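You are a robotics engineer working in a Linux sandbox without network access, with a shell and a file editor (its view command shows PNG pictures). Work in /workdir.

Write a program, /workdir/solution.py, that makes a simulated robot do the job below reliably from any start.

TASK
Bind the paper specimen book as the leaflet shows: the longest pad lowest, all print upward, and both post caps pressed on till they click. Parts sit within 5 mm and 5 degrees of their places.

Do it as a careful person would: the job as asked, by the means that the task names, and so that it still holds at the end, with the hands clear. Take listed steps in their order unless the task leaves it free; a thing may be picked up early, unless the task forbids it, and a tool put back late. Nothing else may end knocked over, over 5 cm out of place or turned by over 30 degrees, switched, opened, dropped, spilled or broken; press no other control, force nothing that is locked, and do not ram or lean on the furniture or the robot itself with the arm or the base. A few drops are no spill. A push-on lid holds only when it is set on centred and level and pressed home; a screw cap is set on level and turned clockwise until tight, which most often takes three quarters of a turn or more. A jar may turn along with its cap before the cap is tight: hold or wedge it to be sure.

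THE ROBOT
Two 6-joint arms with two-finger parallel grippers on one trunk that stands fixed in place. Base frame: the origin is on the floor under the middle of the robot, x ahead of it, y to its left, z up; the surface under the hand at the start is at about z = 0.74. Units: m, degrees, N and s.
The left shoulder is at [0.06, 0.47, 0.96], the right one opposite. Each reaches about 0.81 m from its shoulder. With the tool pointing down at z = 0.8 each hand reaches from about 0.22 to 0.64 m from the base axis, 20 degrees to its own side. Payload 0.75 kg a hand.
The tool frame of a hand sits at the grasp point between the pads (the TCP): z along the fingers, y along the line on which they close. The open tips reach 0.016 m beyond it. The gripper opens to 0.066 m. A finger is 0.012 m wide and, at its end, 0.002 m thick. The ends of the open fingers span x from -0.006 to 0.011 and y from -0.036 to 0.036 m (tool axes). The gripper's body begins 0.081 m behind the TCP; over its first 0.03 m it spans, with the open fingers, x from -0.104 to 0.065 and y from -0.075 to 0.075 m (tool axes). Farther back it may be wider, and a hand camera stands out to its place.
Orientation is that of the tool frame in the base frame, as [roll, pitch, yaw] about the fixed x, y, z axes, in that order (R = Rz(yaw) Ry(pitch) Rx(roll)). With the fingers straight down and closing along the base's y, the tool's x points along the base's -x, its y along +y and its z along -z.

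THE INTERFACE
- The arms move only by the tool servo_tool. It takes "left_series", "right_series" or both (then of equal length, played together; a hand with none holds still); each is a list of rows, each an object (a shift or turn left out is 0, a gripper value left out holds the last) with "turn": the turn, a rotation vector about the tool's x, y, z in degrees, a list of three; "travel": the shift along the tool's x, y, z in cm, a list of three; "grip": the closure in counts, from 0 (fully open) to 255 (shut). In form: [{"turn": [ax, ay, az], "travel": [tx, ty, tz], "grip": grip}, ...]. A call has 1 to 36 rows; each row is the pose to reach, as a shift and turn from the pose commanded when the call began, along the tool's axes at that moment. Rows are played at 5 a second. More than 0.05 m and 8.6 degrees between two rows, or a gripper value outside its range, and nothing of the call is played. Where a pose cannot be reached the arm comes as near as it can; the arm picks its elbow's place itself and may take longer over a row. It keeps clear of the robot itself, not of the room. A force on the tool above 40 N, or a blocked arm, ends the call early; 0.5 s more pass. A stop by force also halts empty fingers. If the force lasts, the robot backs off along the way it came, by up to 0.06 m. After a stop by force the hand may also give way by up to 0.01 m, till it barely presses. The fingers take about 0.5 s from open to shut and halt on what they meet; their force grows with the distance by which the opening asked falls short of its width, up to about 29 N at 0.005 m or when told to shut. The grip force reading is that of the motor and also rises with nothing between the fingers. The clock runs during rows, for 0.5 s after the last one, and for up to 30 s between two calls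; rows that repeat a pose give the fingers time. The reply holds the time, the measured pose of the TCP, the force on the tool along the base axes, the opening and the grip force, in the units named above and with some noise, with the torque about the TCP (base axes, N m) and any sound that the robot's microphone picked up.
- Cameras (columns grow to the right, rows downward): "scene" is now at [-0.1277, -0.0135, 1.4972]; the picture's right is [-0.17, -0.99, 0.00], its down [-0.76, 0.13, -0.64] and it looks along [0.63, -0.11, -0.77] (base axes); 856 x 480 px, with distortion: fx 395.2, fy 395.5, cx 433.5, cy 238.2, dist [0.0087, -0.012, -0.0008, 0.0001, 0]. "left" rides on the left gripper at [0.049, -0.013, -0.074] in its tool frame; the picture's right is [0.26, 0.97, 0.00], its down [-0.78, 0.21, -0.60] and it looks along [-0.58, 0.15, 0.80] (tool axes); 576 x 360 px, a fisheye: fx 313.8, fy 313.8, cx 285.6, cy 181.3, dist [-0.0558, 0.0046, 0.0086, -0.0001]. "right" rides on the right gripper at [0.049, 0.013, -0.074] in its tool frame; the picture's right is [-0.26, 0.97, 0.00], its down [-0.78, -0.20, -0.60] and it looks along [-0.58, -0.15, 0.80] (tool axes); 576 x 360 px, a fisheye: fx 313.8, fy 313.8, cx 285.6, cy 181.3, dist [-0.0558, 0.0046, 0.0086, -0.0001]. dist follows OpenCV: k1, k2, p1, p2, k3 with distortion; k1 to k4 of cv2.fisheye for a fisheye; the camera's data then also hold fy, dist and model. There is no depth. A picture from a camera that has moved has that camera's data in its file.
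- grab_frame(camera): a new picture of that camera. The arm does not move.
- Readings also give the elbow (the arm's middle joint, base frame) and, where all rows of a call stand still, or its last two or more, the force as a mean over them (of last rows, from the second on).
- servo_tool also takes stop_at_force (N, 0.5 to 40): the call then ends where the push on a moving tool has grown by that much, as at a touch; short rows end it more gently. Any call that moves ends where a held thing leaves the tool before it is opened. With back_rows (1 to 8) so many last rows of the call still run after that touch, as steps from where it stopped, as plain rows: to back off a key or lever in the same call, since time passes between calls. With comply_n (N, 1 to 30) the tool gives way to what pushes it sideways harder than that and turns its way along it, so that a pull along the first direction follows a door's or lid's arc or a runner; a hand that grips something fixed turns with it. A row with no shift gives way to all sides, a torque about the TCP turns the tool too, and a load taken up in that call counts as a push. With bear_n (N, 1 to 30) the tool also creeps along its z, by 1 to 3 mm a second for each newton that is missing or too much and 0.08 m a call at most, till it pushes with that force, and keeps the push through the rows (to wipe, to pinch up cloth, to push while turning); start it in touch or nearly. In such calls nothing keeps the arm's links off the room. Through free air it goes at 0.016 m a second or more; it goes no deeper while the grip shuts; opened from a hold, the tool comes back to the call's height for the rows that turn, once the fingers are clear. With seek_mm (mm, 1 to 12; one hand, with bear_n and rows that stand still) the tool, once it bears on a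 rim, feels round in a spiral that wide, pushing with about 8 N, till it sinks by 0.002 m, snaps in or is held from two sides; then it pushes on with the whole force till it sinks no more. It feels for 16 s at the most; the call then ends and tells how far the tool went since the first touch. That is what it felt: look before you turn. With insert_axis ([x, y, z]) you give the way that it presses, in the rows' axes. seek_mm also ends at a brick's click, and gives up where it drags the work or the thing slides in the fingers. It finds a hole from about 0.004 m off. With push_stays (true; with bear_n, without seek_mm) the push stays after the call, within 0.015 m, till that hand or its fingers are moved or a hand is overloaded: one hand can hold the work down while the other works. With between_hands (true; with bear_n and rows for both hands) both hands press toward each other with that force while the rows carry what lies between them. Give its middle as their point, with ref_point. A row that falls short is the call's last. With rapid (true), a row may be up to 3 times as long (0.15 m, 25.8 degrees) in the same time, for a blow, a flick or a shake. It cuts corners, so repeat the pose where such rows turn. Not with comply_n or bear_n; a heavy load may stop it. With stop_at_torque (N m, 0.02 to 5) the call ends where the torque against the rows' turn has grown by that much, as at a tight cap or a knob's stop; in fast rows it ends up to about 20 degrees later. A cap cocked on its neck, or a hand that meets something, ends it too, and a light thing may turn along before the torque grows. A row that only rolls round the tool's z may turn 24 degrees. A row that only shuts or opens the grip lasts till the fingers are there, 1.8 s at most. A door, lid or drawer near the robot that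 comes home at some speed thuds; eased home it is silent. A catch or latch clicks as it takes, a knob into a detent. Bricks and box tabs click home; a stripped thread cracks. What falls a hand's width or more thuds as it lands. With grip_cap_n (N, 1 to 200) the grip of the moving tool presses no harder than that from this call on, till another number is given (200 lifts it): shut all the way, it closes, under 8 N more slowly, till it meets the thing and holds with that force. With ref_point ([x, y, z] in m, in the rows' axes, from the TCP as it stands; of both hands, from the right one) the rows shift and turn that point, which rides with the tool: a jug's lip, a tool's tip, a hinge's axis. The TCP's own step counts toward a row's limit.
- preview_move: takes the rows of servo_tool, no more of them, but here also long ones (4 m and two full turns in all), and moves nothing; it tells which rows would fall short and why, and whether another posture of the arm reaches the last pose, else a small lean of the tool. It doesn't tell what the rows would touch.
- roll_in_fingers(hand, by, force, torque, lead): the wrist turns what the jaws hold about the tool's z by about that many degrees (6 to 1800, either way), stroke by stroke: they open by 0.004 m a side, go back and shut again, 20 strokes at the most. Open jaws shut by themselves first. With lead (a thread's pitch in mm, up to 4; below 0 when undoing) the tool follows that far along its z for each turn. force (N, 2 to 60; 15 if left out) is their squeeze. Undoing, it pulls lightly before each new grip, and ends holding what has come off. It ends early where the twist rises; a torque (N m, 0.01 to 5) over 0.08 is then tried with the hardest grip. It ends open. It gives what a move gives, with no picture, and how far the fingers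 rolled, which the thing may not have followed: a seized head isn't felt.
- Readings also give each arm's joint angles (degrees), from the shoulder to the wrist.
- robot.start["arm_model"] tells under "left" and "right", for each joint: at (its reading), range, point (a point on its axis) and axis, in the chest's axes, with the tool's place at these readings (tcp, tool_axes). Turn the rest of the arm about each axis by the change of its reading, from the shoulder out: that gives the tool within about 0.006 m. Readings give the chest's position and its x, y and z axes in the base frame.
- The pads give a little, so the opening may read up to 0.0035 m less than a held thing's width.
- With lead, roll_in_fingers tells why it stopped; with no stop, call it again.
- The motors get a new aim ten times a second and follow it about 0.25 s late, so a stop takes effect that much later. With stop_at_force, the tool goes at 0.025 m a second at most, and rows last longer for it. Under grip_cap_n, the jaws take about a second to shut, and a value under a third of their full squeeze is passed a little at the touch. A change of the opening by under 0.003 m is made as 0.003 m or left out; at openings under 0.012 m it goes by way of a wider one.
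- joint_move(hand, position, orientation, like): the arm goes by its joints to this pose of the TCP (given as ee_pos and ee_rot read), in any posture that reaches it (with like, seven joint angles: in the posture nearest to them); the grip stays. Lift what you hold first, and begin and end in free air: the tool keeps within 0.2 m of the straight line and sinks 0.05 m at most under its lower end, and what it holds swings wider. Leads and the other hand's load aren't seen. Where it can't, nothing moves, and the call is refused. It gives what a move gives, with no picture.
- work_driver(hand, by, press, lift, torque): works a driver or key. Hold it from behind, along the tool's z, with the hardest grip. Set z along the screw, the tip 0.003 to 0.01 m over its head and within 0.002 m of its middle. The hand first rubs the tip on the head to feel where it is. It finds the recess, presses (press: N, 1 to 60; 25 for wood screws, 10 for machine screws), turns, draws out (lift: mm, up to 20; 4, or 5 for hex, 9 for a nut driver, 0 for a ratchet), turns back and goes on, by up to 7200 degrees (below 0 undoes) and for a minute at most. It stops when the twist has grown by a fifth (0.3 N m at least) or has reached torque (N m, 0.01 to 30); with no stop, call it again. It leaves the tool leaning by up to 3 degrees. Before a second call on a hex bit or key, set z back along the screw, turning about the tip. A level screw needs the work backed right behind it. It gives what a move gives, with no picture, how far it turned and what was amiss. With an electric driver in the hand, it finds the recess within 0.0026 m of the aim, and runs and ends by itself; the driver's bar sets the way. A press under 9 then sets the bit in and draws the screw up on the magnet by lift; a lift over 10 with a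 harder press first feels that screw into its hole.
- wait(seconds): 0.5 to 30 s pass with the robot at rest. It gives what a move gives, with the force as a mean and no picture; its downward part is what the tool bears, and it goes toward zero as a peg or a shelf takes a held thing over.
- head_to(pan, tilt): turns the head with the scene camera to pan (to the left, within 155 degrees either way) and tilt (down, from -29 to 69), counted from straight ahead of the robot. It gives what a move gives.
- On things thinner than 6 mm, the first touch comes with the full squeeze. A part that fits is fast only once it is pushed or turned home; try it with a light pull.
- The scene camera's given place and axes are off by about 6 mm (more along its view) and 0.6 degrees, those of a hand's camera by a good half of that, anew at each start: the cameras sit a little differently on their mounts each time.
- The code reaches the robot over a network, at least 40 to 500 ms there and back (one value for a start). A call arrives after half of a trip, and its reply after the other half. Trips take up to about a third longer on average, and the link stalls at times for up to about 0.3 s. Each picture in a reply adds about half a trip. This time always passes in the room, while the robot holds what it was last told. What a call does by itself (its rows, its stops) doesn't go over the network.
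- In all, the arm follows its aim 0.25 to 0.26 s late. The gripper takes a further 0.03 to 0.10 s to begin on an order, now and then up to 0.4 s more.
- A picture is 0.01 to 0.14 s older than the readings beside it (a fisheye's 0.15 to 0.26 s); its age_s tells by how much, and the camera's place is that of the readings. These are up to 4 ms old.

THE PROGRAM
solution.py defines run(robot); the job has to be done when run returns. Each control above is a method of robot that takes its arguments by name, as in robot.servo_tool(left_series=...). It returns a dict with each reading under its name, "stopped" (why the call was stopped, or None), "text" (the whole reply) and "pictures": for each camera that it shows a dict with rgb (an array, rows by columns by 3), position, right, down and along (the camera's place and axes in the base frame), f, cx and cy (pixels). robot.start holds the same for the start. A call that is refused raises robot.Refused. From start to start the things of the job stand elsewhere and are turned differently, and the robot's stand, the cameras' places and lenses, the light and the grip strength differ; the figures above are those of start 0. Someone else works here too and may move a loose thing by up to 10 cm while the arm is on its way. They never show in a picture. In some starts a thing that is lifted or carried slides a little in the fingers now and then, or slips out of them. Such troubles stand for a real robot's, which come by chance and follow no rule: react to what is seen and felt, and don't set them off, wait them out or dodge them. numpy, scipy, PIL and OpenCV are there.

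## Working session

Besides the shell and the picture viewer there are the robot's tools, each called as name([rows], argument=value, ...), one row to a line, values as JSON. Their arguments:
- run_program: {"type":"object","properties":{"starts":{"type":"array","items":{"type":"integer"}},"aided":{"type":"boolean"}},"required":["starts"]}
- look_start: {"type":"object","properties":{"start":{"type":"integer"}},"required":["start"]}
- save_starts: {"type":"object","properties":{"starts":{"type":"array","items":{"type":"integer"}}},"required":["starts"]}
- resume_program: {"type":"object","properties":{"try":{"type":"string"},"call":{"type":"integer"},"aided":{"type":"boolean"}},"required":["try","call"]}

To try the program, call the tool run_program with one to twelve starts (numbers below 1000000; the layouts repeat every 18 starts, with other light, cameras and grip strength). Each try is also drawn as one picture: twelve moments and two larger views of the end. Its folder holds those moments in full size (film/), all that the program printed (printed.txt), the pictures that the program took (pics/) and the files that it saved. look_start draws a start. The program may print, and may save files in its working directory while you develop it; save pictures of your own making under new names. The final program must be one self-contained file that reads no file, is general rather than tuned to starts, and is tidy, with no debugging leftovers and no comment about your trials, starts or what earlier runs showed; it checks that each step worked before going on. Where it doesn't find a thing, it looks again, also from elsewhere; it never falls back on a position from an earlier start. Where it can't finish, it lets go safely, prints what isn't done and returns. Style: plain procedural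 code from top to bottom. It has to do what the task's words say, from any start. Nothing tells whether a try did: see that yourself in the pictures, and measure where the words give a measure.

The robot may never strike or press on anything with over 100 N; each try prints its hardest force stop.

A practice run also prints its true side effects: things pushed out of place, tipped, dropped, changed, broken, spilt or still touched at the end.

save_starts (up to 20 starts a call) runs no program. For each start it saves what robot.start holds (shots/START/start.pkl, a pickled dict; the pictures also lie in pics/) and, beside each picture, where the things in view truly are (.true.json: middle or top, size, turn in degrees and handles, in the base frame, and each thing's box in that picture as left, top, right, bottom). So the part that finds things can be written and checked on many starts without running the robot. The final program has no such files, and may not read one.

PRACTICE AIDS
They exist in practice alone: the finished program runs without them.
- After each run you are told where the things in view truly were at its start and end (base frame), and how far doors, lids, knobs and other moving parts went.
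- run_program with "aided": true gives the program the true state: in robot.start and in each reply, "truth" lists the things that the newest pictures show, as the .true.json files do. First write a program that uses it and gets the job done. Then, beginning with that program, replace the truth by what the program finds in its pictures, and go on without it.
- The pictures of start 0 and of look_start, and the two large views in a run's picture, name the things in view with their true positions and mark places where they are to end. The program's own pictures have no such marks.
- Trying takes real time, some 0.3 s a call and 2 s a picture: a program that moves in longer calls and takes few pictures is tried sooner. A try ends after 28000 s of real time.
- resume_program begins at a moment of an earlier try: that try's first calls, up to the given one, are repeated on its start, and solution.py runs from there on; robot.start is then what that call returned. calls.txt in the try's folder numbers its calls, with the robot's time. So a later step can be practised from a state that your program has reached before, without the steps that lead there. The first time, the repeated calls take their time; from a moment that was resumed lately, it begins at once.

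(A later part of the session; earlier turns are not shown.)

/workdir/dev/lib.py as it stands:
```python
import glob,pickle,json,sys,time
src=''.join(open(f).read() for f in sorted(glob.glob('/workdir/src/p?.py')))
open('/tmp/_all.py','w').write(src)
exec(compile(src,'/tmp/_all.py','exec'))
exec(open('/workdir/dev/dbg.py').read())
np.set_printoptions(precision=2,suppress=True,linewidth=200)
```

run_program(starts=[200,201,202,203,204,205,206,207,208,209,210,211])

```text
start 200: the program ran to its end; ended at 1410 s after 585 calls; force stops 0; side effects: none; picture: runs/031_start200/film.png
truly, at the start (base frame, m): back board middle [0.611, -0.099, 0.775], turned 121.0 degrees; green paper pad middle [0.434, -0.287, 0.744], turned 82.0 degrees; pink paper pad middle [0.542, 0.178, 0.744], turned -91.0 degrees; blue paper pad middle [0.662, -0.368, 0.744], turned 86.0 degrees; yellow paper pad middle [0.671, 0.187, 0.744], turned -144.0 degrees; orange paper pad middle [0.451, 0.201, 0.744], turned -84.0 degrees; white paper pad middle [0.544, -0.343, 0.744], turned -66.0 degrees; front cover middle [0.443, -0.063, 0.753], turned -94.0 degrees; spine bar middle [0.417, 0.052, 0.744], turned 119.0 degrees; post cap middle [0.483, -0.148, 0.746], turned -121.0 degrees; post cap middle [0.384, -0.148, 0.746], turned -66.0 degrees
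truly, at the end (base frame, m): back board middle [0.532, 0.41, 0.775], turned 96.0 degrees; green paper pad middle [0.533, 0.408, 0.748], turned 95.0 degrees; pink paper pad middle [0.533, 0.398, 0.756], turned 96.0 degrees; blue paper pad middle [0.534, 0.389, 0.764], turned 95.0 degrees; yellow paper pad middle [0.536, 0.379, 0.772], turned 95.0 degrees; orange paper pad middle [0.537, 0.37, 0.78], turned 95.0 degrees; white paper pad middle [0.537, 0.361, 0.788], turned 96.0 degrees; front cover middle [0.538, 0.351, 0.793], turned 96.0 degrees; spine bar middle [0.541, 0.32, 0.799], turned -84.0 degrees; post cap middle [0.524, 0.319, 0.81], turned 90.0 degrees; post cap middle [0.558, 0.322, 0.81], turned 62.0 degrees
Setback: the left arm was stopped: stopped in row 4 (left hand): the held thing left the tool; the commanded pose is now the measured one
Setback: the left arm was stopped: stopped in row 6 (left hand): the held thing left the tool; the commanded pose is now the measured one
The book is bound.

start 201: the program ran to its end; ended at 628 s after 293 calls; force stops 0; side effects: none; picture: runs/031_start201/film.png
truly, at the start (base frame, m): back board middle [0.484, 0.207, 0.775], turned -90.0 degrees; green paper pad middle [0.348, -0.09, 0.744], turned -112.0 degrees; pink paper pad middle [0.429, 0.471, 0.744], turned -89.0 degrees; blue paper pad middle [0.469, 0.002, 0.744], turned 100.0 degrees; yellow paper pad middle [0.554, 0.487, 0.744], turned -85.0 degrees; orange paper pad middle [0.325, 0.508, 0.744], turned -55.0 degrees; white paper pad middle [0.334, 0.109, 0.744], turned 93.0 degrees; front cover middle [0.32, 0.28, 0.753], turned -77.0 degrees; spine bar middle [0.529, -0.166, 0.744], turned -157.0 degrees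; post cap middle [0.556, 0.232, 0.746], turned 90.0 degrees; post cap middle [0.389, 0.193, 0.746], turned -7.0 degrees
truly, at the end (base frame, m): back board middle [0.483, 0.208, 0.775], turned -89.0 degrees; green paper pad middle [0.483, 0.21, 0.748], turned -89.0 degrees; pink paper pad middle [0.483, 0.219, 0.756], turned -90.0 degrees; blue paper pad middle [0.482, 0.229, 0.764], turned -90.0 degrees; yellow paper pad middle [0.483, 0.239, 0.772], turned -89.0 degrees; orange paper pad middle [0.482, 0.248, 0.78], turned -89.0 degrees; white paper pad middle [0.483, 0.258, 0.788], turned -89.0 degrees; front cover middle [0.482, 0.267, 0.793], turned -89.0 degrees; spine bar middle [0.482, 0.298, 0.799], turned -89.0 degrees; post cap middle [0.556, 0.232, 0.746], turned 90.0 degrees; post cap middle [0.389, 0.193, 0.746], turned -7.0 degrees; cover rest middle [0.32, 0.28, 0.746], turned -77.0 degrees
Setback: no arm gets at the first cap
Setback: no arm gets at the first cap
Setback: no arm gets at the first cap
Setback: no arm gets at the first cap
Setback: no arm gets at the first cap
Setback: no arm gets at the first cap
Setback: no arm gets at the first cap
Setback: no arm gets at the first cap
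Setback: no arm gets at the first cap
Setback: no arm gets at the first cap
Setback: no arm gets at the first cap
Setback: no arm gets at the first cap
Setback: no arm gets at the first cap
Setback: no arm gets at the first cap
Setback: no arm gets at the first cap
Setback: no arm gets at the first cap
Setback: no arm gets at the first cap
Setback: no arm gets at the first cap
Setback: no arm gets at the first cap
Setback: no arm gets at the first cap
Setback: no arm gets at the first cap
Not in place: first cap, second cap

start 202: the program ran to its end; ended at 1015 s after 453 calls; force stops 0; side effects: none; picture: runs/031_start202/film.png
truly, at the start (base frame, m): back board middle [0.47, -0.252, 0.775], turned 19.0 degrees; green paper pad middle [0.314, -0.567, 0.744], turned 13.0 degrees; pink paper pad middle [0.411, 0.032, 0.744], turned -98.0 degrees; blue paper pad middle [0.581, -0.489, 0.744], turned -176.0 degrees; yellow paper pad middle [0.539, 0.127, 0.744], turned -102.0 degrees; orange paper pad middle [0.288, 0.029, 0.744], turned 46.0 degrees; white paper pad middle [0.292, -0.43, 0.744], turned -45.0 degrees; front cover middle [0.306, -0.178, 0.753], turned -86.0 degrees; spine bar middle [0.42, -0.378, 0.744], turned 30.0 degrees; post cap middle [0.286, -0.261, 0.746], turned 77.0 degrees; post cap middle [0.465, -0.091, 0.746], turned -10.0 degrees; specimen book leaflet middle [0.73, -0.198, 0.873], turned -100.0 degrees
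truly, at the end (base frame, m): back board middle [0.462, -0.26, 0.775], turned 20.0 degrees; green paper pad middle [0.46, -0.26, 0.748], turned 20.0 degrees; pink paper pad middle [0.451, -0.264, 0.756], turned 20.0 degrees; blue paper pad middle [0.442, -0.267, 0.764], turned 20.0 degrees; yellow paper pad middle [0.433, -0.27, 0.772], turned 19.0 degrees; orange paper pad middle [0.424, -0.273, 0.78], turned 20.0 degrees; white paper pad middle [0.416, -0.277, 0.788], turned 20.0 degrees; front cover middle [0.406, -0.279, 0.793], turned 20.0 degrees; spine bar middle [0.377, -0.29, 0.799], turned 20.0 degrees; post cap middle [0.383, -0.306, 0.81], turned 62.0 degrees; post cap middle [0.371, -0.274, 0.81], turned -159.0 degrees; yellow tier card middle [0.328, 0.805, 0.781], turned -90.0 degrees; orange tier card middle [0.376, 0.805, 0.793], turned -90.0 degrees; red tier card middle [0.424, 0.805, 0.804], turned -90.0 degrees; header card middle [0.472, 0.805, 0.818], turned -90.0 degrees; grooved card holder middle [0.4, 0.805, 0.753], turned -90.0 degrees
Setback: the blue pad is not where it was
The book is bound.

start 203: the program ran to its end; ended at 818 s after 368 calls; force stops 0; side effects: none; picture: runs/031_start203/film.png
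truly, at the start (base frame, m): back board middle [0.535, -0.193, 0.775], turned 102.0 degrees; green paper pad middle [0.338, -0.432, 0.744], turned -116.0 degrees; pink paper pad middle [0.399, 0.039, 0.744], turned -93.0 degrees; blue paper pad middle [0.551, -0.537, 0.744], turned -71.0 degrees; yellow paper pad middle [0.524, 0.064, 0.744], turned 157.0 degrees; orange paper pad middle [0.272, 0.001, 0.744], turned -35.0 degrees; white paper pad middle [0.431, -0.181, 0.744], turned -92.0 degrees; front cover middle [0.256, -0.206, 0.753], turned -97.0 degrees; spine bar middle [0.341, -0.274, 0.744], turned 104.0 degrees; post cap middle [0.318, -0.227, 0.746], turned -111.0 degrees; post cap middle [0.328, -0.164, 0.746], turned -18.0 degrees; specimen book leaflet middle [0.714, -0.157, 0.873], turned -90.0 degrees
truly, at the end (base frame, m): back board middle [0.531, -0.194, 0.775], turned 100.0 degrees; green paper pad middle [0.532, -0.196, 0.748], turned 100.0 degrees; pink paper pad middle [0.533, -0.206, 0.756], turned 100.0 degrees; blue paper pad middle [0.535, -0.215, 0.764], turned 100.0 degrees; yellow paper pad middle [0.537, -0.225, 0.772], turned 100.0 degrees; orange paper pad middle [0.539, -0.234, 0.78], turned 100.0 degrees; white paper pad middle [0.541, -0.243, 0.788], turned 100.0 degrees; front cover middle [0.542, -0.252, 0.793], turned 100.0 degrees; spine bar middle [0.547, -0.283, 0.799], turned 100.0 degrees; post cap middle [0.53, -0.286, 0.81], turned -63.0 degrees; post cap middle [0.564, -0.28, 0.81], turned 22.0 degrees; orange tier card middle [0.376, 0.805, 0.793], turned -90.0 degrees; yellow tier card middle [0.328, 0.805, 0.781], turned -90.0 degrees; red tier card middle [0.424, 0.805, 0.804], turned -90.0 degrees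; header card middle [0.472, 0.805, 0.818], turned -90.0 degrees; grooved card holder middle [0.4, 0.805, 0.753], turned -90.0 degrees
The book is bound.

start 204: the program ran to its end; ended at 842 s after 363 calls; force stops 0; side effects: none; picture: runs/031_start204/film.png
truly, at the start (base frame, m): back board middle [0.401, 0.119, 0.775], turned -78.0 degrees; green paper pad middle [0.294, -0.052, 0.744], turned -87.0 degrees; pink paper pad middle [0.387, 0.387, 0.744], turned -88.0 degrees; blue paper pad middle [0.47, -0.139, 0.744], turned -87.0 degrees; yellow paper pad middle [0.477, 0.323, 0.744], turned -90.0 degrees; orange paper pad middle [0.27, 0.51, 0.744], turned -79.0 degrees; white paper pad middle [0.39, -0.075, 0.744], turned -87.0 degrees; front cover middle [0.279, 0.205, 0.753], turned -86.0 degrees; spine bar middle [0.301, 0.364, 0.744], turned 133.0 degrees; post cap middle [0.297, -0.229, 0.746], turned 82.0 degrees; post cap middle [0.488, 0.121, 0.746], turned -108.0 degrees; specimen book leaflet middle [0.731, 0.163, 0.873], turned -85.0 degrees
truly, at the end (base frame, m): back board middle [0.394, 0.125, 0.775], turned -76.0 degrees; green paper pad middle [0.393, 0.127, 0.748], turned -77.0 degrees; pink paper pad middle [0.391, 0.136, 0.756], turned -76.0 degrees; blue paper pad middle [0.389, 0.145, 0.764], turned -76.0 degrees; yellow paper pad middle [0.387, 0.155, 0.772], turned -76.0 degrees; orange paper pad middle [0.385, 0.164, 0.78], turned -76.0 degrees; white paper pad middle [0.382, 0.173, 0.788], turned -77.0 degrees; front cover middle [0.379, 0.183, 0.793], turned -77.0 degrees; spine bar middle [0.372, 0.213, 0.799], turned 103.0 degrees; post cap middle [0.389, 0.217, 0.81], turned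 11.0 degrees; post cap middle [0.356, 0.209, 0.81], turned -8.0 degrees
The book is bound.

start 205: the program ran to its end; ended at 874 s after 410 calls; force stops 0; side effects: none; picture: runs/031_start205/film.png
truly, at the start (base frame, m): back board middle [0.488, 0.106, 0.775], turned -86.0 degrees; green paper pad middle [0.336, -0.174, 0.744], turned -89.0 degrees; pink paper pad middle [0.485, 0.328, 0.744], turned 82.0 degrees; blue paper pad middle [0.43, -0.256, 0.744], turned -90.0 degrees; yellow paper pad middle [0.597, 0.258, 0.744], turned -83.0 degrees; orange paper pad middle [0.335, 0.361, 0.744], turned -50.0 degrees; white paper pad middle [0.46, -0.075, 0.744], turned -23.0 degrees; front cover middle [0.326, 0.143, 0.753], turned -113.0 degrees; spine bar middle [0.331, -0.011, 0.744], turned -110.0 degrees; post cap middle [0.575, 0.125, 0.746], turned 91.0 degrees; post cap middle [0.425, 0.132, 0.746], turned -29.0 degrees
truly, at the end (base frame, m): back board middle [0.483, 0.11, 0.775], turned -83.0 degrees; green paper pad middle [0.483, 0.112, 0.748], turned -83.0 degrees; pink paper pad middle [0.481, 0.122, 0.756], turned -83.0 degrees; blue paper pad middle [0.48, 0.131, 0.764], turned -83.0 degrees; yellow paper pad middle [0.479, 0.141, 0.772], turned -83.0 degrees; orange paper pad middle [0.479, 0.15, 0.78], turned -82.0 degrees; white paper pad middle [0.477, 0.159, 0.788], turned -82.0 degrees; front cover middle [0.476, 0.169, 0.793], turned -82.0 degrees; spine bar middle [0.472, 0.199, 0.799], turned -82.0 degrees; post cap middle [0.489, 0.202, 0.81], turned 101.0 degrees; post cap middle [0.455, 0.197, 0.81], turned 39.0 degrees
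The book is bound.

start 206: the program ran to its end; ended at 803 s after 375 calls; force stops 0; side effects: none; picture: runs/031_start206/film.png
truly, at the start (base frame, m): back board middle [0.465, -0.196, 0.775], turned 94.0 degrees; green paper pad middle [0.279, -0.462, 0.744], turned 95.0 degrees; pink paper pad middle [0.325, 0.004, 0.744], turned -170.0 degrees; blue paper pad middle [0.537, -0.464, 0.744], turned 71.0 degrees; yellow paper pad middle [0.525, 0.118, 0.744], turned 165.0 degrees; orange paper pad middle [0.339, 0.162, 0.744], turned 77.0 degrees; white paper pad middle [0.415, -0.456, 0.744], turned -94.0 degrees; front cover middle [0.337, -0.243, 0.753], turned -93.0 degrees; spine bar middle [0.25, -0.211, 0.744], turned -77.0 degrees; post cap middle [0.293, -0.147, 0.746], turned 103.0 degrees; post cap middle [0.449, -0.333, 0.746], turned -159.0 degrees
truly, at the end (base frame, m): back board middle [0.455, -0.202, 0.775], turned 90.0 degrees; green paper pad middle [0.454, -0.204, 0.748], turned 91.0 degrees; pink paper pad middle [0.453, -0.214, 0.756], turned 91.0 degrees; blue paper pad middle [0.453, -0.223, 0.764], turned 91.0 degrees; yellow paper pad middle [0.454, -0.233, 0.772], turned 91.0 degrees; orange paper pad middle [0.454, -0.242, 0.78], turned 91.0 degrees; white paper pad middle [0.454, -0.252, 0.788], turned 91.0 degrees; front cover middle [0.455, -0.261, 0.793], turned 90.0 degrees; spine bar middle [0.455, -0.292, 0.799], turned 90.0 degrees; post cap middle [0.472, -0.292, 0.81], turned 131.0 degrees; post cap middle [0.438, -0.292, 0.81], turned 20.0 degrees; orange tier card middle [0.376, 0.805, 0.793], turned -90.0 degrees; yellow tier card middle [0.328, 0.805, 0.781], turned -90.0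 degrees; red tier card middle [0.424, 0.805, 0.804], turned -90.0 degrees; header card middle [0.472, 0.805, 0.818], turned -90.0 degrees; grooved card holder middle [0.4, 0.805, 0.753], turned -90.0 degrees
The book is bound.

start 207: the program ran to its end; ended at 917 s after 382 calls; force stops 0; side effects: none; picture: runs/031_start207/film.png
truly, at the start (base frame, m): back board middle [0.5, 0.173, 0.775], turned -140.0 degrees; green paper pad middle [0.386, -0.031, 0.744], turned 7.0 degrees; pink paper pad middle [0.418, 0.437, 0.744], turned 91.0 degrees; blue paper pad middle [0.561, -0.172, 0.744], turned 14.0 degrees; yellow paper pad middle [0.538, 0.441, 0.744], turned -48.0 degrees; orange paper pad middle [0.312, 0.411, 0.744], turned -81.0 degrees; white paper pad middle [0.332, 0.068, 0.744], turned -2.0 degrees; front cover middle [0.33, 0.21, 0.753], turned -123.0 degrees; spine bar middle [0.334, -0.129, 0.744], turned 173.0 degrees; post cap middle [0.421, -0.196, 0.746], turned 160.0 degrees; post cap middle [0.53, 0.035, 0.746], turned -173.0 degrees; specimen book leaflet middle [0.721, 0.127, 0.873], turned -89.0 degrees
truly, at the end (base frame, m): back board middle [0.489, 0.177, 0.775], turned -135.0 degrees; green paper pad middle [0.491, 0.178, 0.748], turned -135.0 degrees; pink paper pad middle [0.497, 0.185, 0.756], turned -136.0 degrees; blue paper pad middle [0.503, 0.192, 0.764], turned -136.0 degrees; yellow paper pad middle [0.51, 0.199, 0.772], turned -136.0 degrees; orange paper pad middle [0.517, 0.205, 0.78], turned -136.0 degrees; white paper pad middle [0.524, 0.212, 0.788], turned -136.0 degrees; front cover middle [0.53, 0.219, 0.793], turned -136.0 degrees; spine bar middle [0.553, 0.24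, 0.799], turned -136.0 degrees; post cap middle [0.541, 0.252, 0.81], turned -135.0 degrees; post cap middle [0.565, 0.228, 0.81], turned -69.0 degrees
The book is bound.

start 208: the program ran to its end; ended at 956 s after 433 calls; force stops 0; side effects: none; picture: runs/031_start208/film.png
truly, at the start (base frame, m): back board middle [0.444, 0.148, 0.775], turned -94.0 degrees; green paper pad middle [0.33, -0.041, 0.744], turned -92.0 degrees; pink paper pad middle [0.484, 0.368, 0.744], turned -87.0 degrees; blue paper pad middle [0.549, -0.095, 0.744], turned -107.0 degrees; yellow paper pad middle [0.599, 0.32, 0.744], turned -88.0 degrees; orange paper pad middle [0.403, 0.402, 0.744], turned -85.0 degrees; white paper pad middle [0.432, -0.071, 0.744], turned -101.0 degrees; front cover middle [0.355, 0.156, 0.753], turned -96.0 degrees; spine bar middle [0.33, 0.267, 0.744], turned 170.0 degrees; post cap middle [0.57, 0.104, 0.746], turned -73.0 degrees; post cap middle [0.528, 0.069, 0.746], turned -67.0 degrees
truly, at the end (base frame, m): back board middle [0.436, 0.154, 0.775], turned -91.0 degrees; green paper pad middle [0.436, 0.155, 0.748], turned -91.0 degrees; pink paper pad middle [0.436, 0.165, 0.756], turned -91.0 degrees; blue paper pad middle [0.436, 0.174, 0.764], turned -91.0 degrees; yellow paper pad middle [0.436, 0.184, 0.772], turned -91.0 degrees; orange paper pad middle [0.437, 0.194, 0.78], turned -91.0 degrees; white paper pad middle [0.437, 0.203, 0.788], turned -91.0 degrees; front cover middle [0.437, 0.213, 0.793], turned -91.0 degrees; spine bar middle [0.437, 0.244, 0.799], turned 89.0 degrees; post cap middle [0.42, 0.244, 0.81], turned 17.0 degrees; post cap middle [0.454, 0.243, 0.81], turned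 -65.0 degrees
The book is bound.

start 209: the program ran to its end; ended at 748 s after 361 calls; force stops 0; side effects: none; picture: runs/031_start209/film.png
truly, at the start (base frame, m): back board middle [0.481, 0.158, 0.775], turned -97.0 degrees; green paper pad middle [0.305, -0.169, 0.744], turned 95.0 degrees; pink paper pad middle [0.443, 0.387, 0.744], turned -103.0 degrees; blue paper pad middle [0.523, -0.081, 0.744], turned -91.0 degrees; yellow paper pad middle [0.591, 0.41, 0.744], turned -119.0 degrees; orange paper pad middle [0.342, 0.403, 0.744], turned -92.0 degrees; white paper pad middle [0.511, -0.243, 0.744], turned 76.0 degrees; front cover middle [0.387, 0.23, 0.753], turned -82.0 degrees; spine bar middle [0.342, 0.098, 0.744], turned 123.0 degrees; post cap middle [0.326, 0.241, 0.746], turned -2.0 degrees; post cap middle [0.409, 0.089, 0.746], turned 57.0 degrees; specimen book leaflet middle [0.731, 0.106, 0.873], turned -89.0 degrees
truly, at the end (base frame, m): back board middle [0.471, 0.164, 0.775], turned -92.0 degrees; green paper pad middle [0.472, 0.165, 0.748], turned -92.0 degrees; pink paper pad middle [0.472, 0.175, 0.756], turned -92.0 degrees; blue paper pad middle [0.472, 0.185, 0.764], turned -92.0 degrees; yellow paper pad middle [0.473, 0.194, 0.772], turned -91.0 degrees; orange paper pad middle [0.473, 0.204, 0.78], turned -91.0 degrees; white paper pad middle [0.473, 0.213, 0.788], turned -91.0 degrees; front cover middle [0.473, 0.222, 0.793], turned -92.0 degrees; spine bar middle [0.474, 0.254, 0.799], turned 88.0 degrees; post cap middle [0.457, 0.254, 0.81], turned -59.0 degrees; post cap middle [0.491, 0.253, 0.81], turned 140.0 degrees
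The book is bound.

start 210: the program ran to its end; ended at 818 s after 358 calls; force stops 0; side effects: none; picture: runs/031_start210/film.png
truly, at the start (base frame, m): back board middle [0.553, 0.202, 0.775], turned -83.0 degrees; green paper pad middle [0.391, -0.018, 0.744], turned -86.0 degrees; pink paper pad middle [0.433, 0.447, 0.744], turned -90.0 degrees; blue paper pad middle [0.605, -0.064, 0.744], turned -116.0 degrees; yellow paper pad middle [0.537, 0.463, 0.744], turned -68.0 degrees; orange paper pad middle [0.322, 0.518, 0.744], turned -81.0 degrees; white paper pad middle [0.48, 0.021, 0.744], turned -102.0 degrees; front cover middle [0.341, 0.367, 0.753], turned -88.0 degrees; spine bar middle [0.385, 0.287, 0.744], turned -74.0 degrees; post cap middle [0.359, 0.157, 0.746], turned 119.0 degrees; post cap middle [0.32, -0.138, 0.746], turned -158.0 degrees; cover rest middle [0.341, 0.367, 0.746], turned -88.0 degrees
truly, at the end (base frame, m): back board middle [0.546, 0.204, 0.775], turned -80.0 degrees; green paper pad middle [0.546, 0.206, 0.748], turned -80.0 degrees; pink paper pad middle [0.544, 0.215, 0.756], turned -79.0 degrees; blue paper pad middle [0.542, 0.225, 0.764], turned -80.0 degrees; yellow paper pad middle [0.541, 0.234, 0.772], turned -80.0 degrees; orange paper pad middle [0.538, 0.244, 0.78], turned -80.0 degrees; white paper pad middle [0.537, 0.252, 0.788], turned -79.0 degrees; front cover middle [0.535, 0.262, 0.793], turned -80.0 degrees; spine bar middle [0.53, 0.293, 0.799], turned -80.0 degrees; post cap middle [0.547, 0.296, 0.81], turned 71.0 degrees; post cap middle [0.513, 0.29, 0.81], turned 64.0 degrees; cover rest middle [0.341, 0.367, 0.746], turned -88.0 degrees
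The book is bound.

start 211: the program ran to its end; ended at 984 s after 441 calls; force stops 0; side effects: none; picture: runs/031_start211/film.png
truly, at the start (base frame, m): back board middle [0.492, 0.145, 0.775], turned -87.0 degrees; green paper pad middle [0.349, -0.209, 0.744], turned -91.0 degrees; pink paper pad middle [0.432, 0.37, 0.744], turned -93.0 degrees; blue paper pad middle [0.657, -0.201, 0.744], turned 171.0 degrees; yellow paper pad middle [0.546, 0.374, 0.744], turned 58.0 degrees; orange paper pad middle [0.314, 0.374, 0.744], turned -79.0 degrees; white paper pad middle [0.465, -0.063, 0.744], turned -105.0 degrees; front cover middle [0.337, 0.143, 0.753], turned -90.0 degrees; spine bar middle [0.592, 0.058, 0.744], turned -55.0 degrees; post cap middle [0.545, -0.058, 0.746], turned -13.0 degrees; post cap middle [0.311, 0.22, 0.746], turned -123.0 degrees; specimen book leaflet middle [0.761, 0.204, 0.873], turned -95.0 degrees
truly, at the end (base frame, m): back board middle [0.485, 0.147, 0.775], turned -84.0 degrees; green paper pad middle [0.485, 0.149, 0.748], turned -84.0 degrees; pink paper pad middle [0.484, 0.159, 0.756], turned -84.0 degrees; blue paper pad middle [0.483, 0.168, 0.764], turned -83.0 degrees; yellow paper pad middle [0.482, 0.177, 0.772], turned -83.0 degrees; orange paper pad middle [0.481, 0.187, 0.78], turned -83.0 degrees; white paper pad middle [0.481, 0.197, 0.788], turned -82.0 degrees; front cover middle [0.478, 0.206, 0.793], turned -84.0 degrees; spine bar middle [0.475, 0.237, 0.799], turned -84.0 degrees; post cap middle [0.492, 0.239, 0.81], turned -159.0 degrees; post cap middle [0.458, 0.235, 0.81], turned -171.0 degrees
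Setback: the right arm was stopped: stopped in row 6 (right hand): the held thing left the tool; the commanded pose is now the measured one
The book is bound.
```

View /workdir/runs/031_start201/film.png

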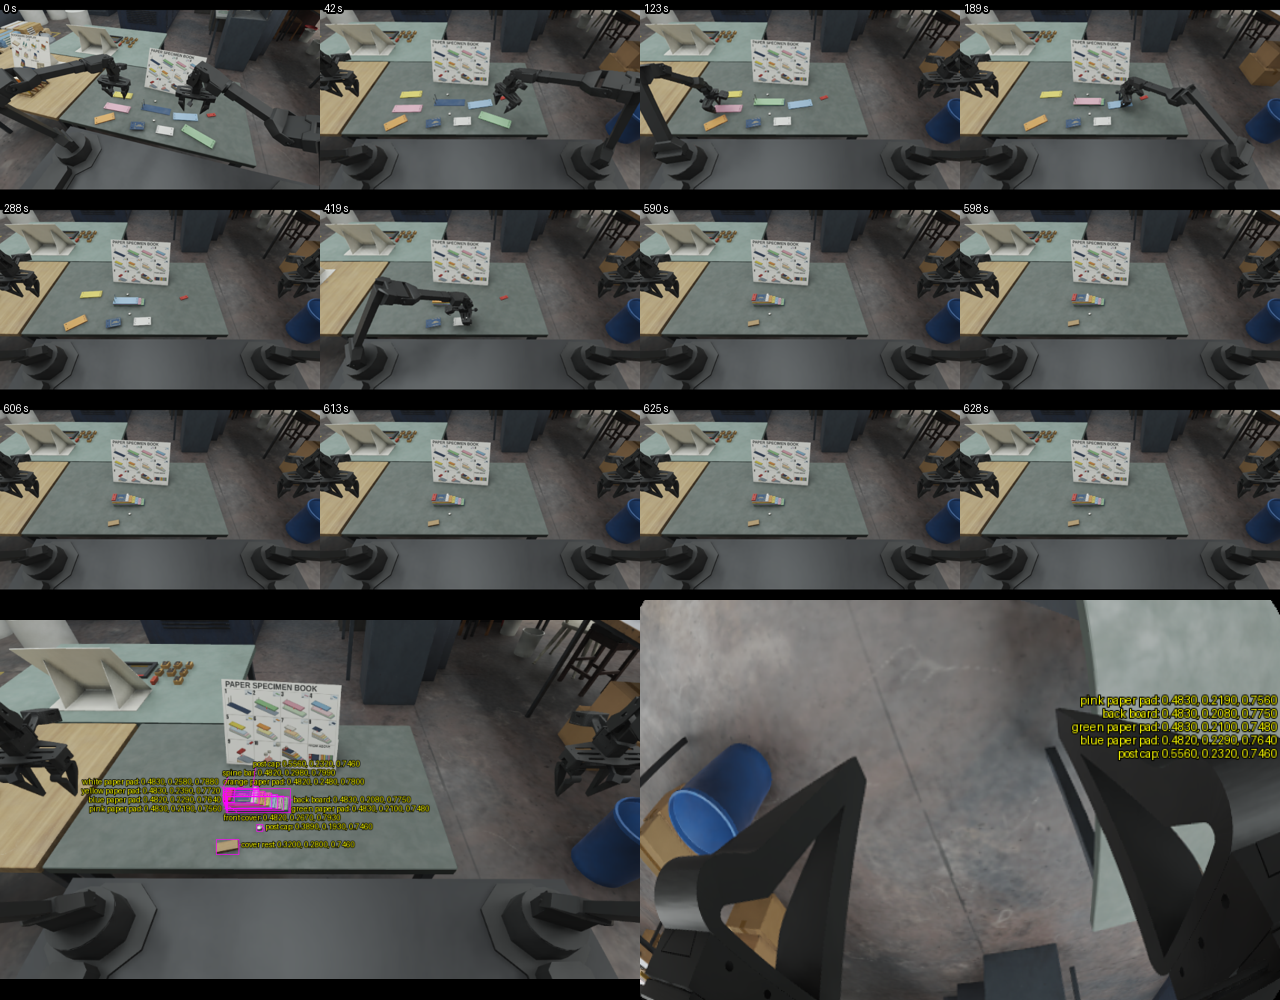

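```bash
cd /workdir; cat /tmp/fuzz1.txt; pgrep -f fuzz.py; ls runs/031_start201 runs/031_start201/pics | head -30; ls runs/031_start201/pics | wc -l; ls runs/031_start201/pics | tail; tail -40 runs/031_start201/calls.txt | cut -c1-150; cat dev/rp.py; cat dev/mk.sh
```

```text
(118, '23:110', ('pink pad', [0.535, 0.092], np.float64(0.607), -89), 'ok', 21, [('blue pad', 'right', 'carry', 47)])
(147, '23:103', ('spine bar', [0.612, -0.031], np.float64(0.705), 124), 'ok', 15, [('spine bar', 'right', 'carry', 47)])
(149, '23:105', ('blue pad', [0.545, -0.079], np.float64(0.623), 107), 'ok', 16, [('blue pad', 'left', 'carry', 47)])
(154, '23:110', ('green pad', [0.578, -0.112], np.float64(0.63), 105), 'ok', 26, [])
Counter({'ok': 125}) [14. 17. 26.]
runs/031_start201:
calls.txt
film
film.png
pics
printed.txt
solution.py

runs/031_start201/pics:
000_left.json
000_left.png
000_right.json
000_right.png
000_scene.json
000_scene.png
005_scene.json
005_scene.png
009_left.json
009_left.png
012_left.json
012_left.png
015_scene.json
015_scene.png
019_right.json
019_right.png
022_right.json
022_right.png
024_right.json
024_right.png
027_scene.json
188
328_scene.json
328_scene.png
329_scene.json
329_scene.png
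330_scene.json
330_scene.png
331_scene.json
331_scene.png
332_scene.json
332_scene.png
254 555.4 s servo_tool
255 555.6 s grab_frame
256 558.4 s servo_tool
257 560.3 s servo_tool
258 562.1 s servo_tool
259 564.0 s servo_tool
260 566.0 s servo_tool
261 571.2 s servo_tool
262 571.3 s grab_frame
263 574.5 s servo_tool
264 574.6 s grab_frame
265 576.9 s servo_tool
266 578.8 s servo_tool
267 578.9 s grab_frame
268 581.2 s servo_tool
269 583.5 s servo_tool
270 585.5 s servo_tool
271 585.6 s grab_frame
272 590.3 s servo_tool
273 590.5 s grab_frame
274 592.4 s grab_frame
275 594.2 s grab_frame
276 596.1 s grab_frame
277 598.0 s grab_frame
278 599.8 s grab_frame
279 601.7 s grab_frame
280 603.6 s grab_frame
281 605.5 s grab_frame
282 607.4 s grab_frame
283 609.4 s grab_frame
284 611.3 s grab_frame
285 613.2 s grab_frame
286 615.0 s grab_frame
287 617.0 s grab_frame
288 618.9 s grab_frame
289 620.8 s grab_frame
290 622.7 s grab_frame
291 624.6 s grab_frame
292 626.5 s grab_frame
293 628.3 s grab_frame
exec(open('/workdir/dev/lib.py').read())
import zlib,io,os
class Up(pickle.Unpickler):
    def find_class(s,m,n): return Record if n=='SimpleNamespace' else super().find_class(m,n)
class Run:
    def __init__(s,k):
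        k=str(k); s.dir=glob.glob(f'/workdir/runs/{int(k.split(":")[0]):03d}_'+('start'+k.split(':')[1] if ':' in k else '*'))[0]; s.snap={}; f=open(s.dir+'/snap.pkl','rb')
        files=[p for p in sorted(glob.glob(s.dir+'/pics/*.png'),key=lambda p:int(os.path.basename(p).split('_')[0])) if not os.path.basename(p).startswith('000_')]
        try: s.replies={n:(name,k,r) for n,name,k,r in pickle.load(open(s.dir+'/replies.pkl','rb'))}
        except Exception: s.replies={}
        for p in files:
            try: n,tag,more,z=pickle.load(f)
            except EOFError: break
            assert more['camera'] in p,(p,more); s.snap[n+1]=(more['camera'],z,p)
    def picture(s,n):
        p=s.snap[n][2]; d=json.load(open(p[:-3]+'json')); d['rgb']=cv2.imread(p)[...,::-1].copy(); return d
    def truth(s,n): return s.replies[n][2].get('truth')
    def job(s,n):
        """job just before picture n; its robot returns that picture"""
        job=Record(**Up(io.BytesIO(zlib.decompress(s.snap[n][1]))).load()); pic=s.picture(n); cam=s.snap[n][0]
        job.robot=Record(grab_frame=lambda camera:{'pictures':{cam:pic}},Refused=KeyError); job.clicked=False; job.board.binder=getattr(job.board,'binder',None)
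        for p in job.parts: p.rim=cap_rim() if p.kind=='cap' else layer_rim(p,p is job.top)
        for p in job.parts: p.on_book=getattr(p,'on_book',False); p.dropped=getattr(p,'dropped',p.on_book)
        for a in job.arms: a.fingers.rim=finger_rim(); a.fingers.bound=False
        return job,(job.head if cam=='scene' else [a for a in job.arms if a.name==cam][0].camera)
def six(T): return np.round(as_six(T)/spread(1,1),1)
class Fake:
    """replays the recorded replies, loosely following the order of calls"""
    class Refused(Exception): pass
    def __init__(s,run,n): s.run=run; s.n=n-1; s.last=None
    def grab_frame(s,camera):
        s.n=min(k for k in s.run.snap if k>s.n); assert s.run.snap[s.n][0]==camera,(s.n,camera)
        s.last=s.run.replies[s.n][2]; return {**s.last,'pictures':{camera:s.run.picture(s.n)}}
    def servo_tool(s,**k):
        shut=[v for a,v in k.items() if 'series' in a][0][0]['grip']
        grip=lambda n:[v for a,v in s.run.replies[n][1].items() if 'series' in a][0][0]['grip']
        n=s.n+1
        while n in s.run.replies and s.run.replies[n][0]!='grab_frame':
            if s.run.replies[n][0]=='servo_tool' and grip(n)==shut: 
                if s.run.replies[s.n][0]=='servo_tool' and grip(s.n)==shut and n>s.n+1: break
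                s.n=n; break
            if s.run.replies[n][0]=='servo_tool' and s.run.replies[s.n][0]=='servo_tool' and grip(s.n)==shut: break
            n+=1
        return s.run.replies[s.n][2]
    def joint_move(s,**k):
        if s.run.replies[s.n+1][0]=='joint_move': s.n+=1
        return s.run.replies[s.n][2]
def err_of(job,part,truth):
    ts=[t for t in truth or [] if t['name']==TRUE_NAME.get(part.name,'post cap')]
    if not ts: return None
    T=where(part,job.x); c=apply(T,(part.low+part.high)/2); t=min(ts,key=lambda t:norm(np.array(t['centre'])[:2]-c[:2]))
    return (c-t['centre'])/MM
#!/bin/bash
# mk.sh [extra files]: solution with dev hooks
cd /workdir; cat src/p?.py dev/dbg.py dev/hooks.py "$@" > solution.py; python -m py_compile solution.py && echo ok
```

```bash
cd /workdir; dev/mk.sh; cat dev/hooks.py | head -80
```

```text
ok

# ======== dev hooks
import pickle, zlib, time, traceback, os
np.set_printoptions(precision=2,suppress=True,linewidth=220)
LOG=open('log.txt','w'); ST=Record(n=0,clock=0,truth=None,depth=0,fits=[],view=None,replies=[]); SNAP=open('snap.pkl','wb')
def log(*a): print(f'[{ST.n:3d} {ST.clock:6.1f}]','  '*ST.depth,*a,file=LOG,flush=True)
def six(T): return np.round(as_six(T)/spread(1,1),1)
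def xyy(T): return f'({T[0,3]:.3f},{T[1,3]:.3f},{T[2,3]:.4f},{yaw_of(T)/DEG:.0f})'
class Proxy:
    def __init__(s,r): s.r=r; s.start=r.start; s.Refused=r.Refused
    def __getattr__(s,name):
        def call(**k):
            ST.n+=1
            try: r=getattr(s.r,name)(**k)
            except s.Refused as e: log('REFUSED',name,e); raise
            if name!='grab_frame': ST.last=r
            ST.clock=r.get('clock',ST.clock)
            if r.get('truth') is not None and name=='grab_frame': ST.truth=r['truth']
            ST.replies.append((ST.n,name,k,{a:b for a,b in r.items() if a!='pictures'}))
            t=r.get('text',''); extra=[l for l in t.split('\n') if l.strip() and not l.startswith(('left','right','clock','chest','head pan','stops so'))]
            if any(w in t.lower() for w in ('heard','click','thud','sound','short','stopp','slid','left the','crack','block')): log('TEXT',' | '.join(extra)[:300])
            return r
        return call
import io
class Pk(pickle.Pickler):
    def reducer_override(s,o): return (SimpleNamespace,(),o.__dict__) if type(o) is Record else NotImplemented
def dumps(o): b=io.BytesIO(); Pk(b).dump(o); return b.getvalue()
def snapshot(job,tag,**more):
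    d={k:v for k,v in vars(job).items() if k!='robot'}
    pickle.dump((ST.n,tag,more,zlib.compress(dumps(d),1)),SNAP); SNAP.flush()
def short(a):
    if isinstance(a,Record): return getattr(a,'name',None) or str(tuple(round(float(k),3) if isinstance(k,float) else k for k in getattr(a,'key',())))
    if isinstance(a,np.ndarray) and a.shape==(4,4): return xyy(a)
    return str(round(a,4) if isinstance(a,float) else a)[:30]
def traced(name,after=None):
    f=globals()[name]
    def g(job,*a,**k):
        log(name,*[short(v) for v in a]); ST.depth+=1; t=time.process_time()
        try:
            r=f(job,*a,**k)
            if after: after(job,r,*a,**k)
            return r
        except Setback as e:
            if not hasattr(e,'said'): e.said=1; log('SETBACK',e)
            raise
        finally: ST.depth-=1
    globals()[name]=g
def truth_of(job,part):
    ts=[t for t in ST.truth or [] if t['name']==TRUE_NAME.get(part.name,'post cap')]
    if not ts: return ''
    T=where(part,job.x); c=apply(T,(part.low+part.high)/2); t=min(ts,key=lambda t:norm(np.array(t['centre'])[:2]-c[:2]))
    d=(c-t['centre'])/MM
    if part.kind=='board': d[2]=(T[2,3]-t['foot_top_z'][0])/MM
    return f" err{np.round(d,1)} yaw{(yaw_of(T)/DEG-t['yaw']+180)%360-180:.0f} ttilt{t['tilt']}"
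_tp=take_picture
def take_picture(job,camera):
    snapshot(job,'pic',camera=camera.parent.name if camera.parent else 'scene')
    ST.view=_tp(job,camera); ST.fits=[]; return ST.view
_mb=match_body
def match_body(job,view,body,**k):
    f=_mb(job,view,body,**k); ST.fits.append((body,f)); return f
_look=look
def look(job,arm,*wanted):
    try: return _look(job,arm,*wanted)
    finally:
        cv2.imwrite(f'd{ST.n:03d}.jpg',drawn(job,ST.view,[f for _,f in ST.fits if f],1.5),[1,85])
        log('look',' '.join(('*' if b in wanted else '')+b.name.split()[0][:5]+':'+('--' if f is None else '/'.join('.' if np.isnan(support(f,*k)) else f'{support(f,*k)*9.49:.0f}' for k in ([SIDE],[HEAD],[TAIL,PRINT],[HOLE],[POST]))) for b,f in ST.fits),
            *[truth_of(job,p) for p in wanted])
        if arm.held:
            g=inv(where(arm,job.x)@pose(FINGERTIPS,pointing_down(0)))@where(arm.held,job.x)
            log('     held',six(g),'in book',six(in_book(job,arm.held)) if norm(in_book(job,arm.held)[:3,3])<.13 else '')
_send=send
def send(job,arm,aims):
    o=getattr(ST,'pushing',0)
    try: _send(job,arm,aims)
    finally:
        if VERBOSE or o or abs(ST.last[arm.name+'_contact_force'][2])>10: log('  .',len(aims),xyy(where(arm,job.x)@pose(FINGERTIPS)),'F',ST.last[arm.name+'_contact_force'],'op',arm.opening,o or '')
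VERBOSE=False
_ptc=press_till_click
def press_till_click(job,arm,limit):
```

run_program(starts=[201], aided=true)

```text
start 201: the program ran to its end; ended at 760 s after 358 calls; force stops 0; side effects: none; picture: runs/032_start201/film.png
truly, at the start (base frame, m): back board middle [0.484, 0.207, 0.775], turned -90.0 degrees; green paper pad middle [0.348, -0.09, 0.744], turned -112.0 degrees; pink paper pad middle [0.429, 0.471, 0.744], turned -89.0 degrees; blue paper pad middle [0.469, 0.002, 0.744], turned 100.0 degrees; yellow paper pad middle [0.554, 0.487, 0.744], turned -85.0 degrees; orange paper pad middle [0.325, 0.508, 0.744], turned -55.0 degrees; white paper pad middle [0.334, 0.109, 0.744], turned 93.0 degrees; front cover middle [0.32, 0.28, 0.753], turned -77.0 degrees; spine bar middle [0.529, -0.166, 0.744], turned -157.0 degrees; post cap middle [0.556, 0.232, 0.746], turned 90.0 degrees; post cap middle [0.389, 0.193, 0.746], turned -7.0 degrees
truly, at the end (base frame, m): back board middle [0.48, 0.208, 0.775], turned -88.0 degrees; green paper pad middle [0.479, 0.21, 0.748], turned -88.0 degrees; pink paper pad middle [0.479, 0.219, 0.756], turned -88.0 degrees; blue paper pad middle [0.479, 0.229, 0.764], turned -88.0 degrees; yellow paper pad middle [0.478, 0.239, 0.772], turned -88.0 degrees; orange paper pad middle [0.477, 0.248, 0.78], turned -89.0 degrees; white paper pad middle [0.478, 0.258, 0.788], turned -89.0 degrees; front cover middle [0.477, 0.267, 0.793], turned -89.0 degrees; spine bar middle [0.477, 0.298, 0.799], turned -89.0 degrees; post cap middle [0.494, 0.299, 0.81], turned 4.0 degrees; post cap middle [0.46, 0.298, 0.81], turned -40.0 degrees; cover rest middle [0.32, 0.28, 0.746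], turned -77.0 degrees
Setback: the left arm was stopped: stopped in row 5 (left hand): the held thing left the tool; the commanded pose is now the measured one
The book is bound.
```

```bash
cd /workdir; export OMP_NUM_THREADS=1 OPENBLAS_NUM_THREADS=1; grep -n "PLAN\|SETBACK" runs/032_start201/log.txt | cut -c1-200; ls runs/031_start201/pics | grep scene.png | tr '\n' ' '; echo; ls runs/032_start201/pics | grep scene.png | tr '\n' ' '; cat dev/lib.py | head -30; sed -n 80,140p dev/hooks.py
```

```text
17:[ 20   51.2]    PLAN green pad left ('bind', 0.014, 0, 0) None
44:[ 48  110.0]    PLAN pink pad left ('bind', 0.012, 0, 0) None
69:[ 72  160.4]    PLAN blue pad right ('carry', 0.069, 180, -18) (0.322,-0.007,0.7400,8)
86:[ 92  216.1]    PLAN blue pad left ('bind', 0.01, 0, 0) None
111:[120  277.3]    PLAN yellow pad left ('bind', 0.008, 0, 0) None
136:[147  330.7]    PLAN orange pad left ('bind', 0.006, 0, 0) None
162:[172  379.6]    PLAN white pad left ('bind', 0.004, 0, 0) None
173:[185  408.7]    SETBACK the left arm was stopped: stopped in row 5 (left hand): the held thing left the tool; the commanded pose is now the measured one
183:[192  424.8]    PLAN white pad left ('bind', 0.004, 0, 0) None
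208:[218  481.8]    PLAN front cover left ('bind', 0.004, 0, 0) None
234:[248  537.8]    PLAN spine bar right ('carry', 0.0, 90, 0) (0.295,-0.011,0.7400,15)
251:[266  581.0]    PLAN spine bar left ('bind', 0, 180, 0) None
276:[290  627.1]    PLAN first cap left ('bind', 0, 300, 0) None
309:[328  699.3]    PLAN second cap left ('bind', 0, 0, 0) None
000_scene.png 005_scene.png 015_scene.png 027_scene.png 060_scene.png 095_scene.png 120_scene.png 155_scene.png 188_scene.png 216_scene.png 243_scene.png 267_scene.png 287_scene.png 312_scene.png 313_scene.png 314_scene.png 315_scene.png 316_scene.png 317_scene.png 318_scene.png 319_scene.png 320_scene.png 321_scene.png 322_scene.png 323_scene.png 324_scene.png 325_scene.png 326_scene.png 327_scene.png 328_scene.png 329_scene.png 330_scene.png 331_scene.png 332_scene.png 
000_scene.png 005_scene.png 015_scene.png 027_scene.png 063_scene.png 093_scene.png 117_scene.png 149_scene.png 179_scene.png 206_scene.png 228_scene.png 256_scene.png 288_scene.png 307_scene.png 332_scene.png 372_scene.png import glob,pickle,json,sys,time
src=''.join(open(f).read() for f in sorted(glob.glob('/workdir/src/p?.py')))
open('/tmp/_all.py','w').write(src)
exec(compile(src,'/tmp/_all.py','exec'))
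exec(open('/workdir/dev/dbg.py').read())
np.set_printoptions(precision=2,suppress=True,linewidth=200)
def press_till_click(job,arm,limit):
    ST.pushing=f'push{limit}'
    try: _ptc(job,arm,limit)
    finally: ST.pushing=0
def after_survey(job,r):
    cv2.imwrite(f'd{ST.n:03d}.jpg',drawn(job,ST.view,[],1.5),[1,85])
    log('found',' '.join(p.name.split()[0][:5]+(':?' if not p.known else truth_of(job,p).split(' ttilt')[0].replace(' err','')) for p in job.parts if not p.bound or p is job.board))
def after_land(job,r,arm,T,spot,within,beyond=0): log('landed',np.round((apply(where(arm,job.x),spot)-apply(T,spot))/MM,1),'rot',six(inv(T)@where(arm,job.x))[3:],'F',ST.last[arm.name+'_contact_force'])
def after_open(job,r,arm,o): log('opening',arm.opening,ST.last[arm.name+'_finger_force'])
def after_plan(job,r): log('PLAN',*[short(v) for v in r])
def after_cal(job,r,arm): log('cal',job.x[arm.slot[:9]]/DEG,np.sqrt(np.diag(job.P)[arm.slot[:9]])/DEG)
for n,a in dict(survey=after_survey,plan_step=after_plan,calibrate=after_cal,search=None,take=None,put_down=None,drag=None,thread=None,fit_cap=None,press_home=None,view_book=None,match_anew=None,recover=None,land=after_land,set_opening=after_open,come_down=None,reach_for=None).items(): traced(n,a)
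_run=run
def run(robot):
    try: _run(Proxy(robot))
    except Exception: log(traceback.format_exc()); raise
    finally: log('END cpu',round(time.process_time())); pickle.dump(ST.replies,open('replies.pkl','wb'))
```

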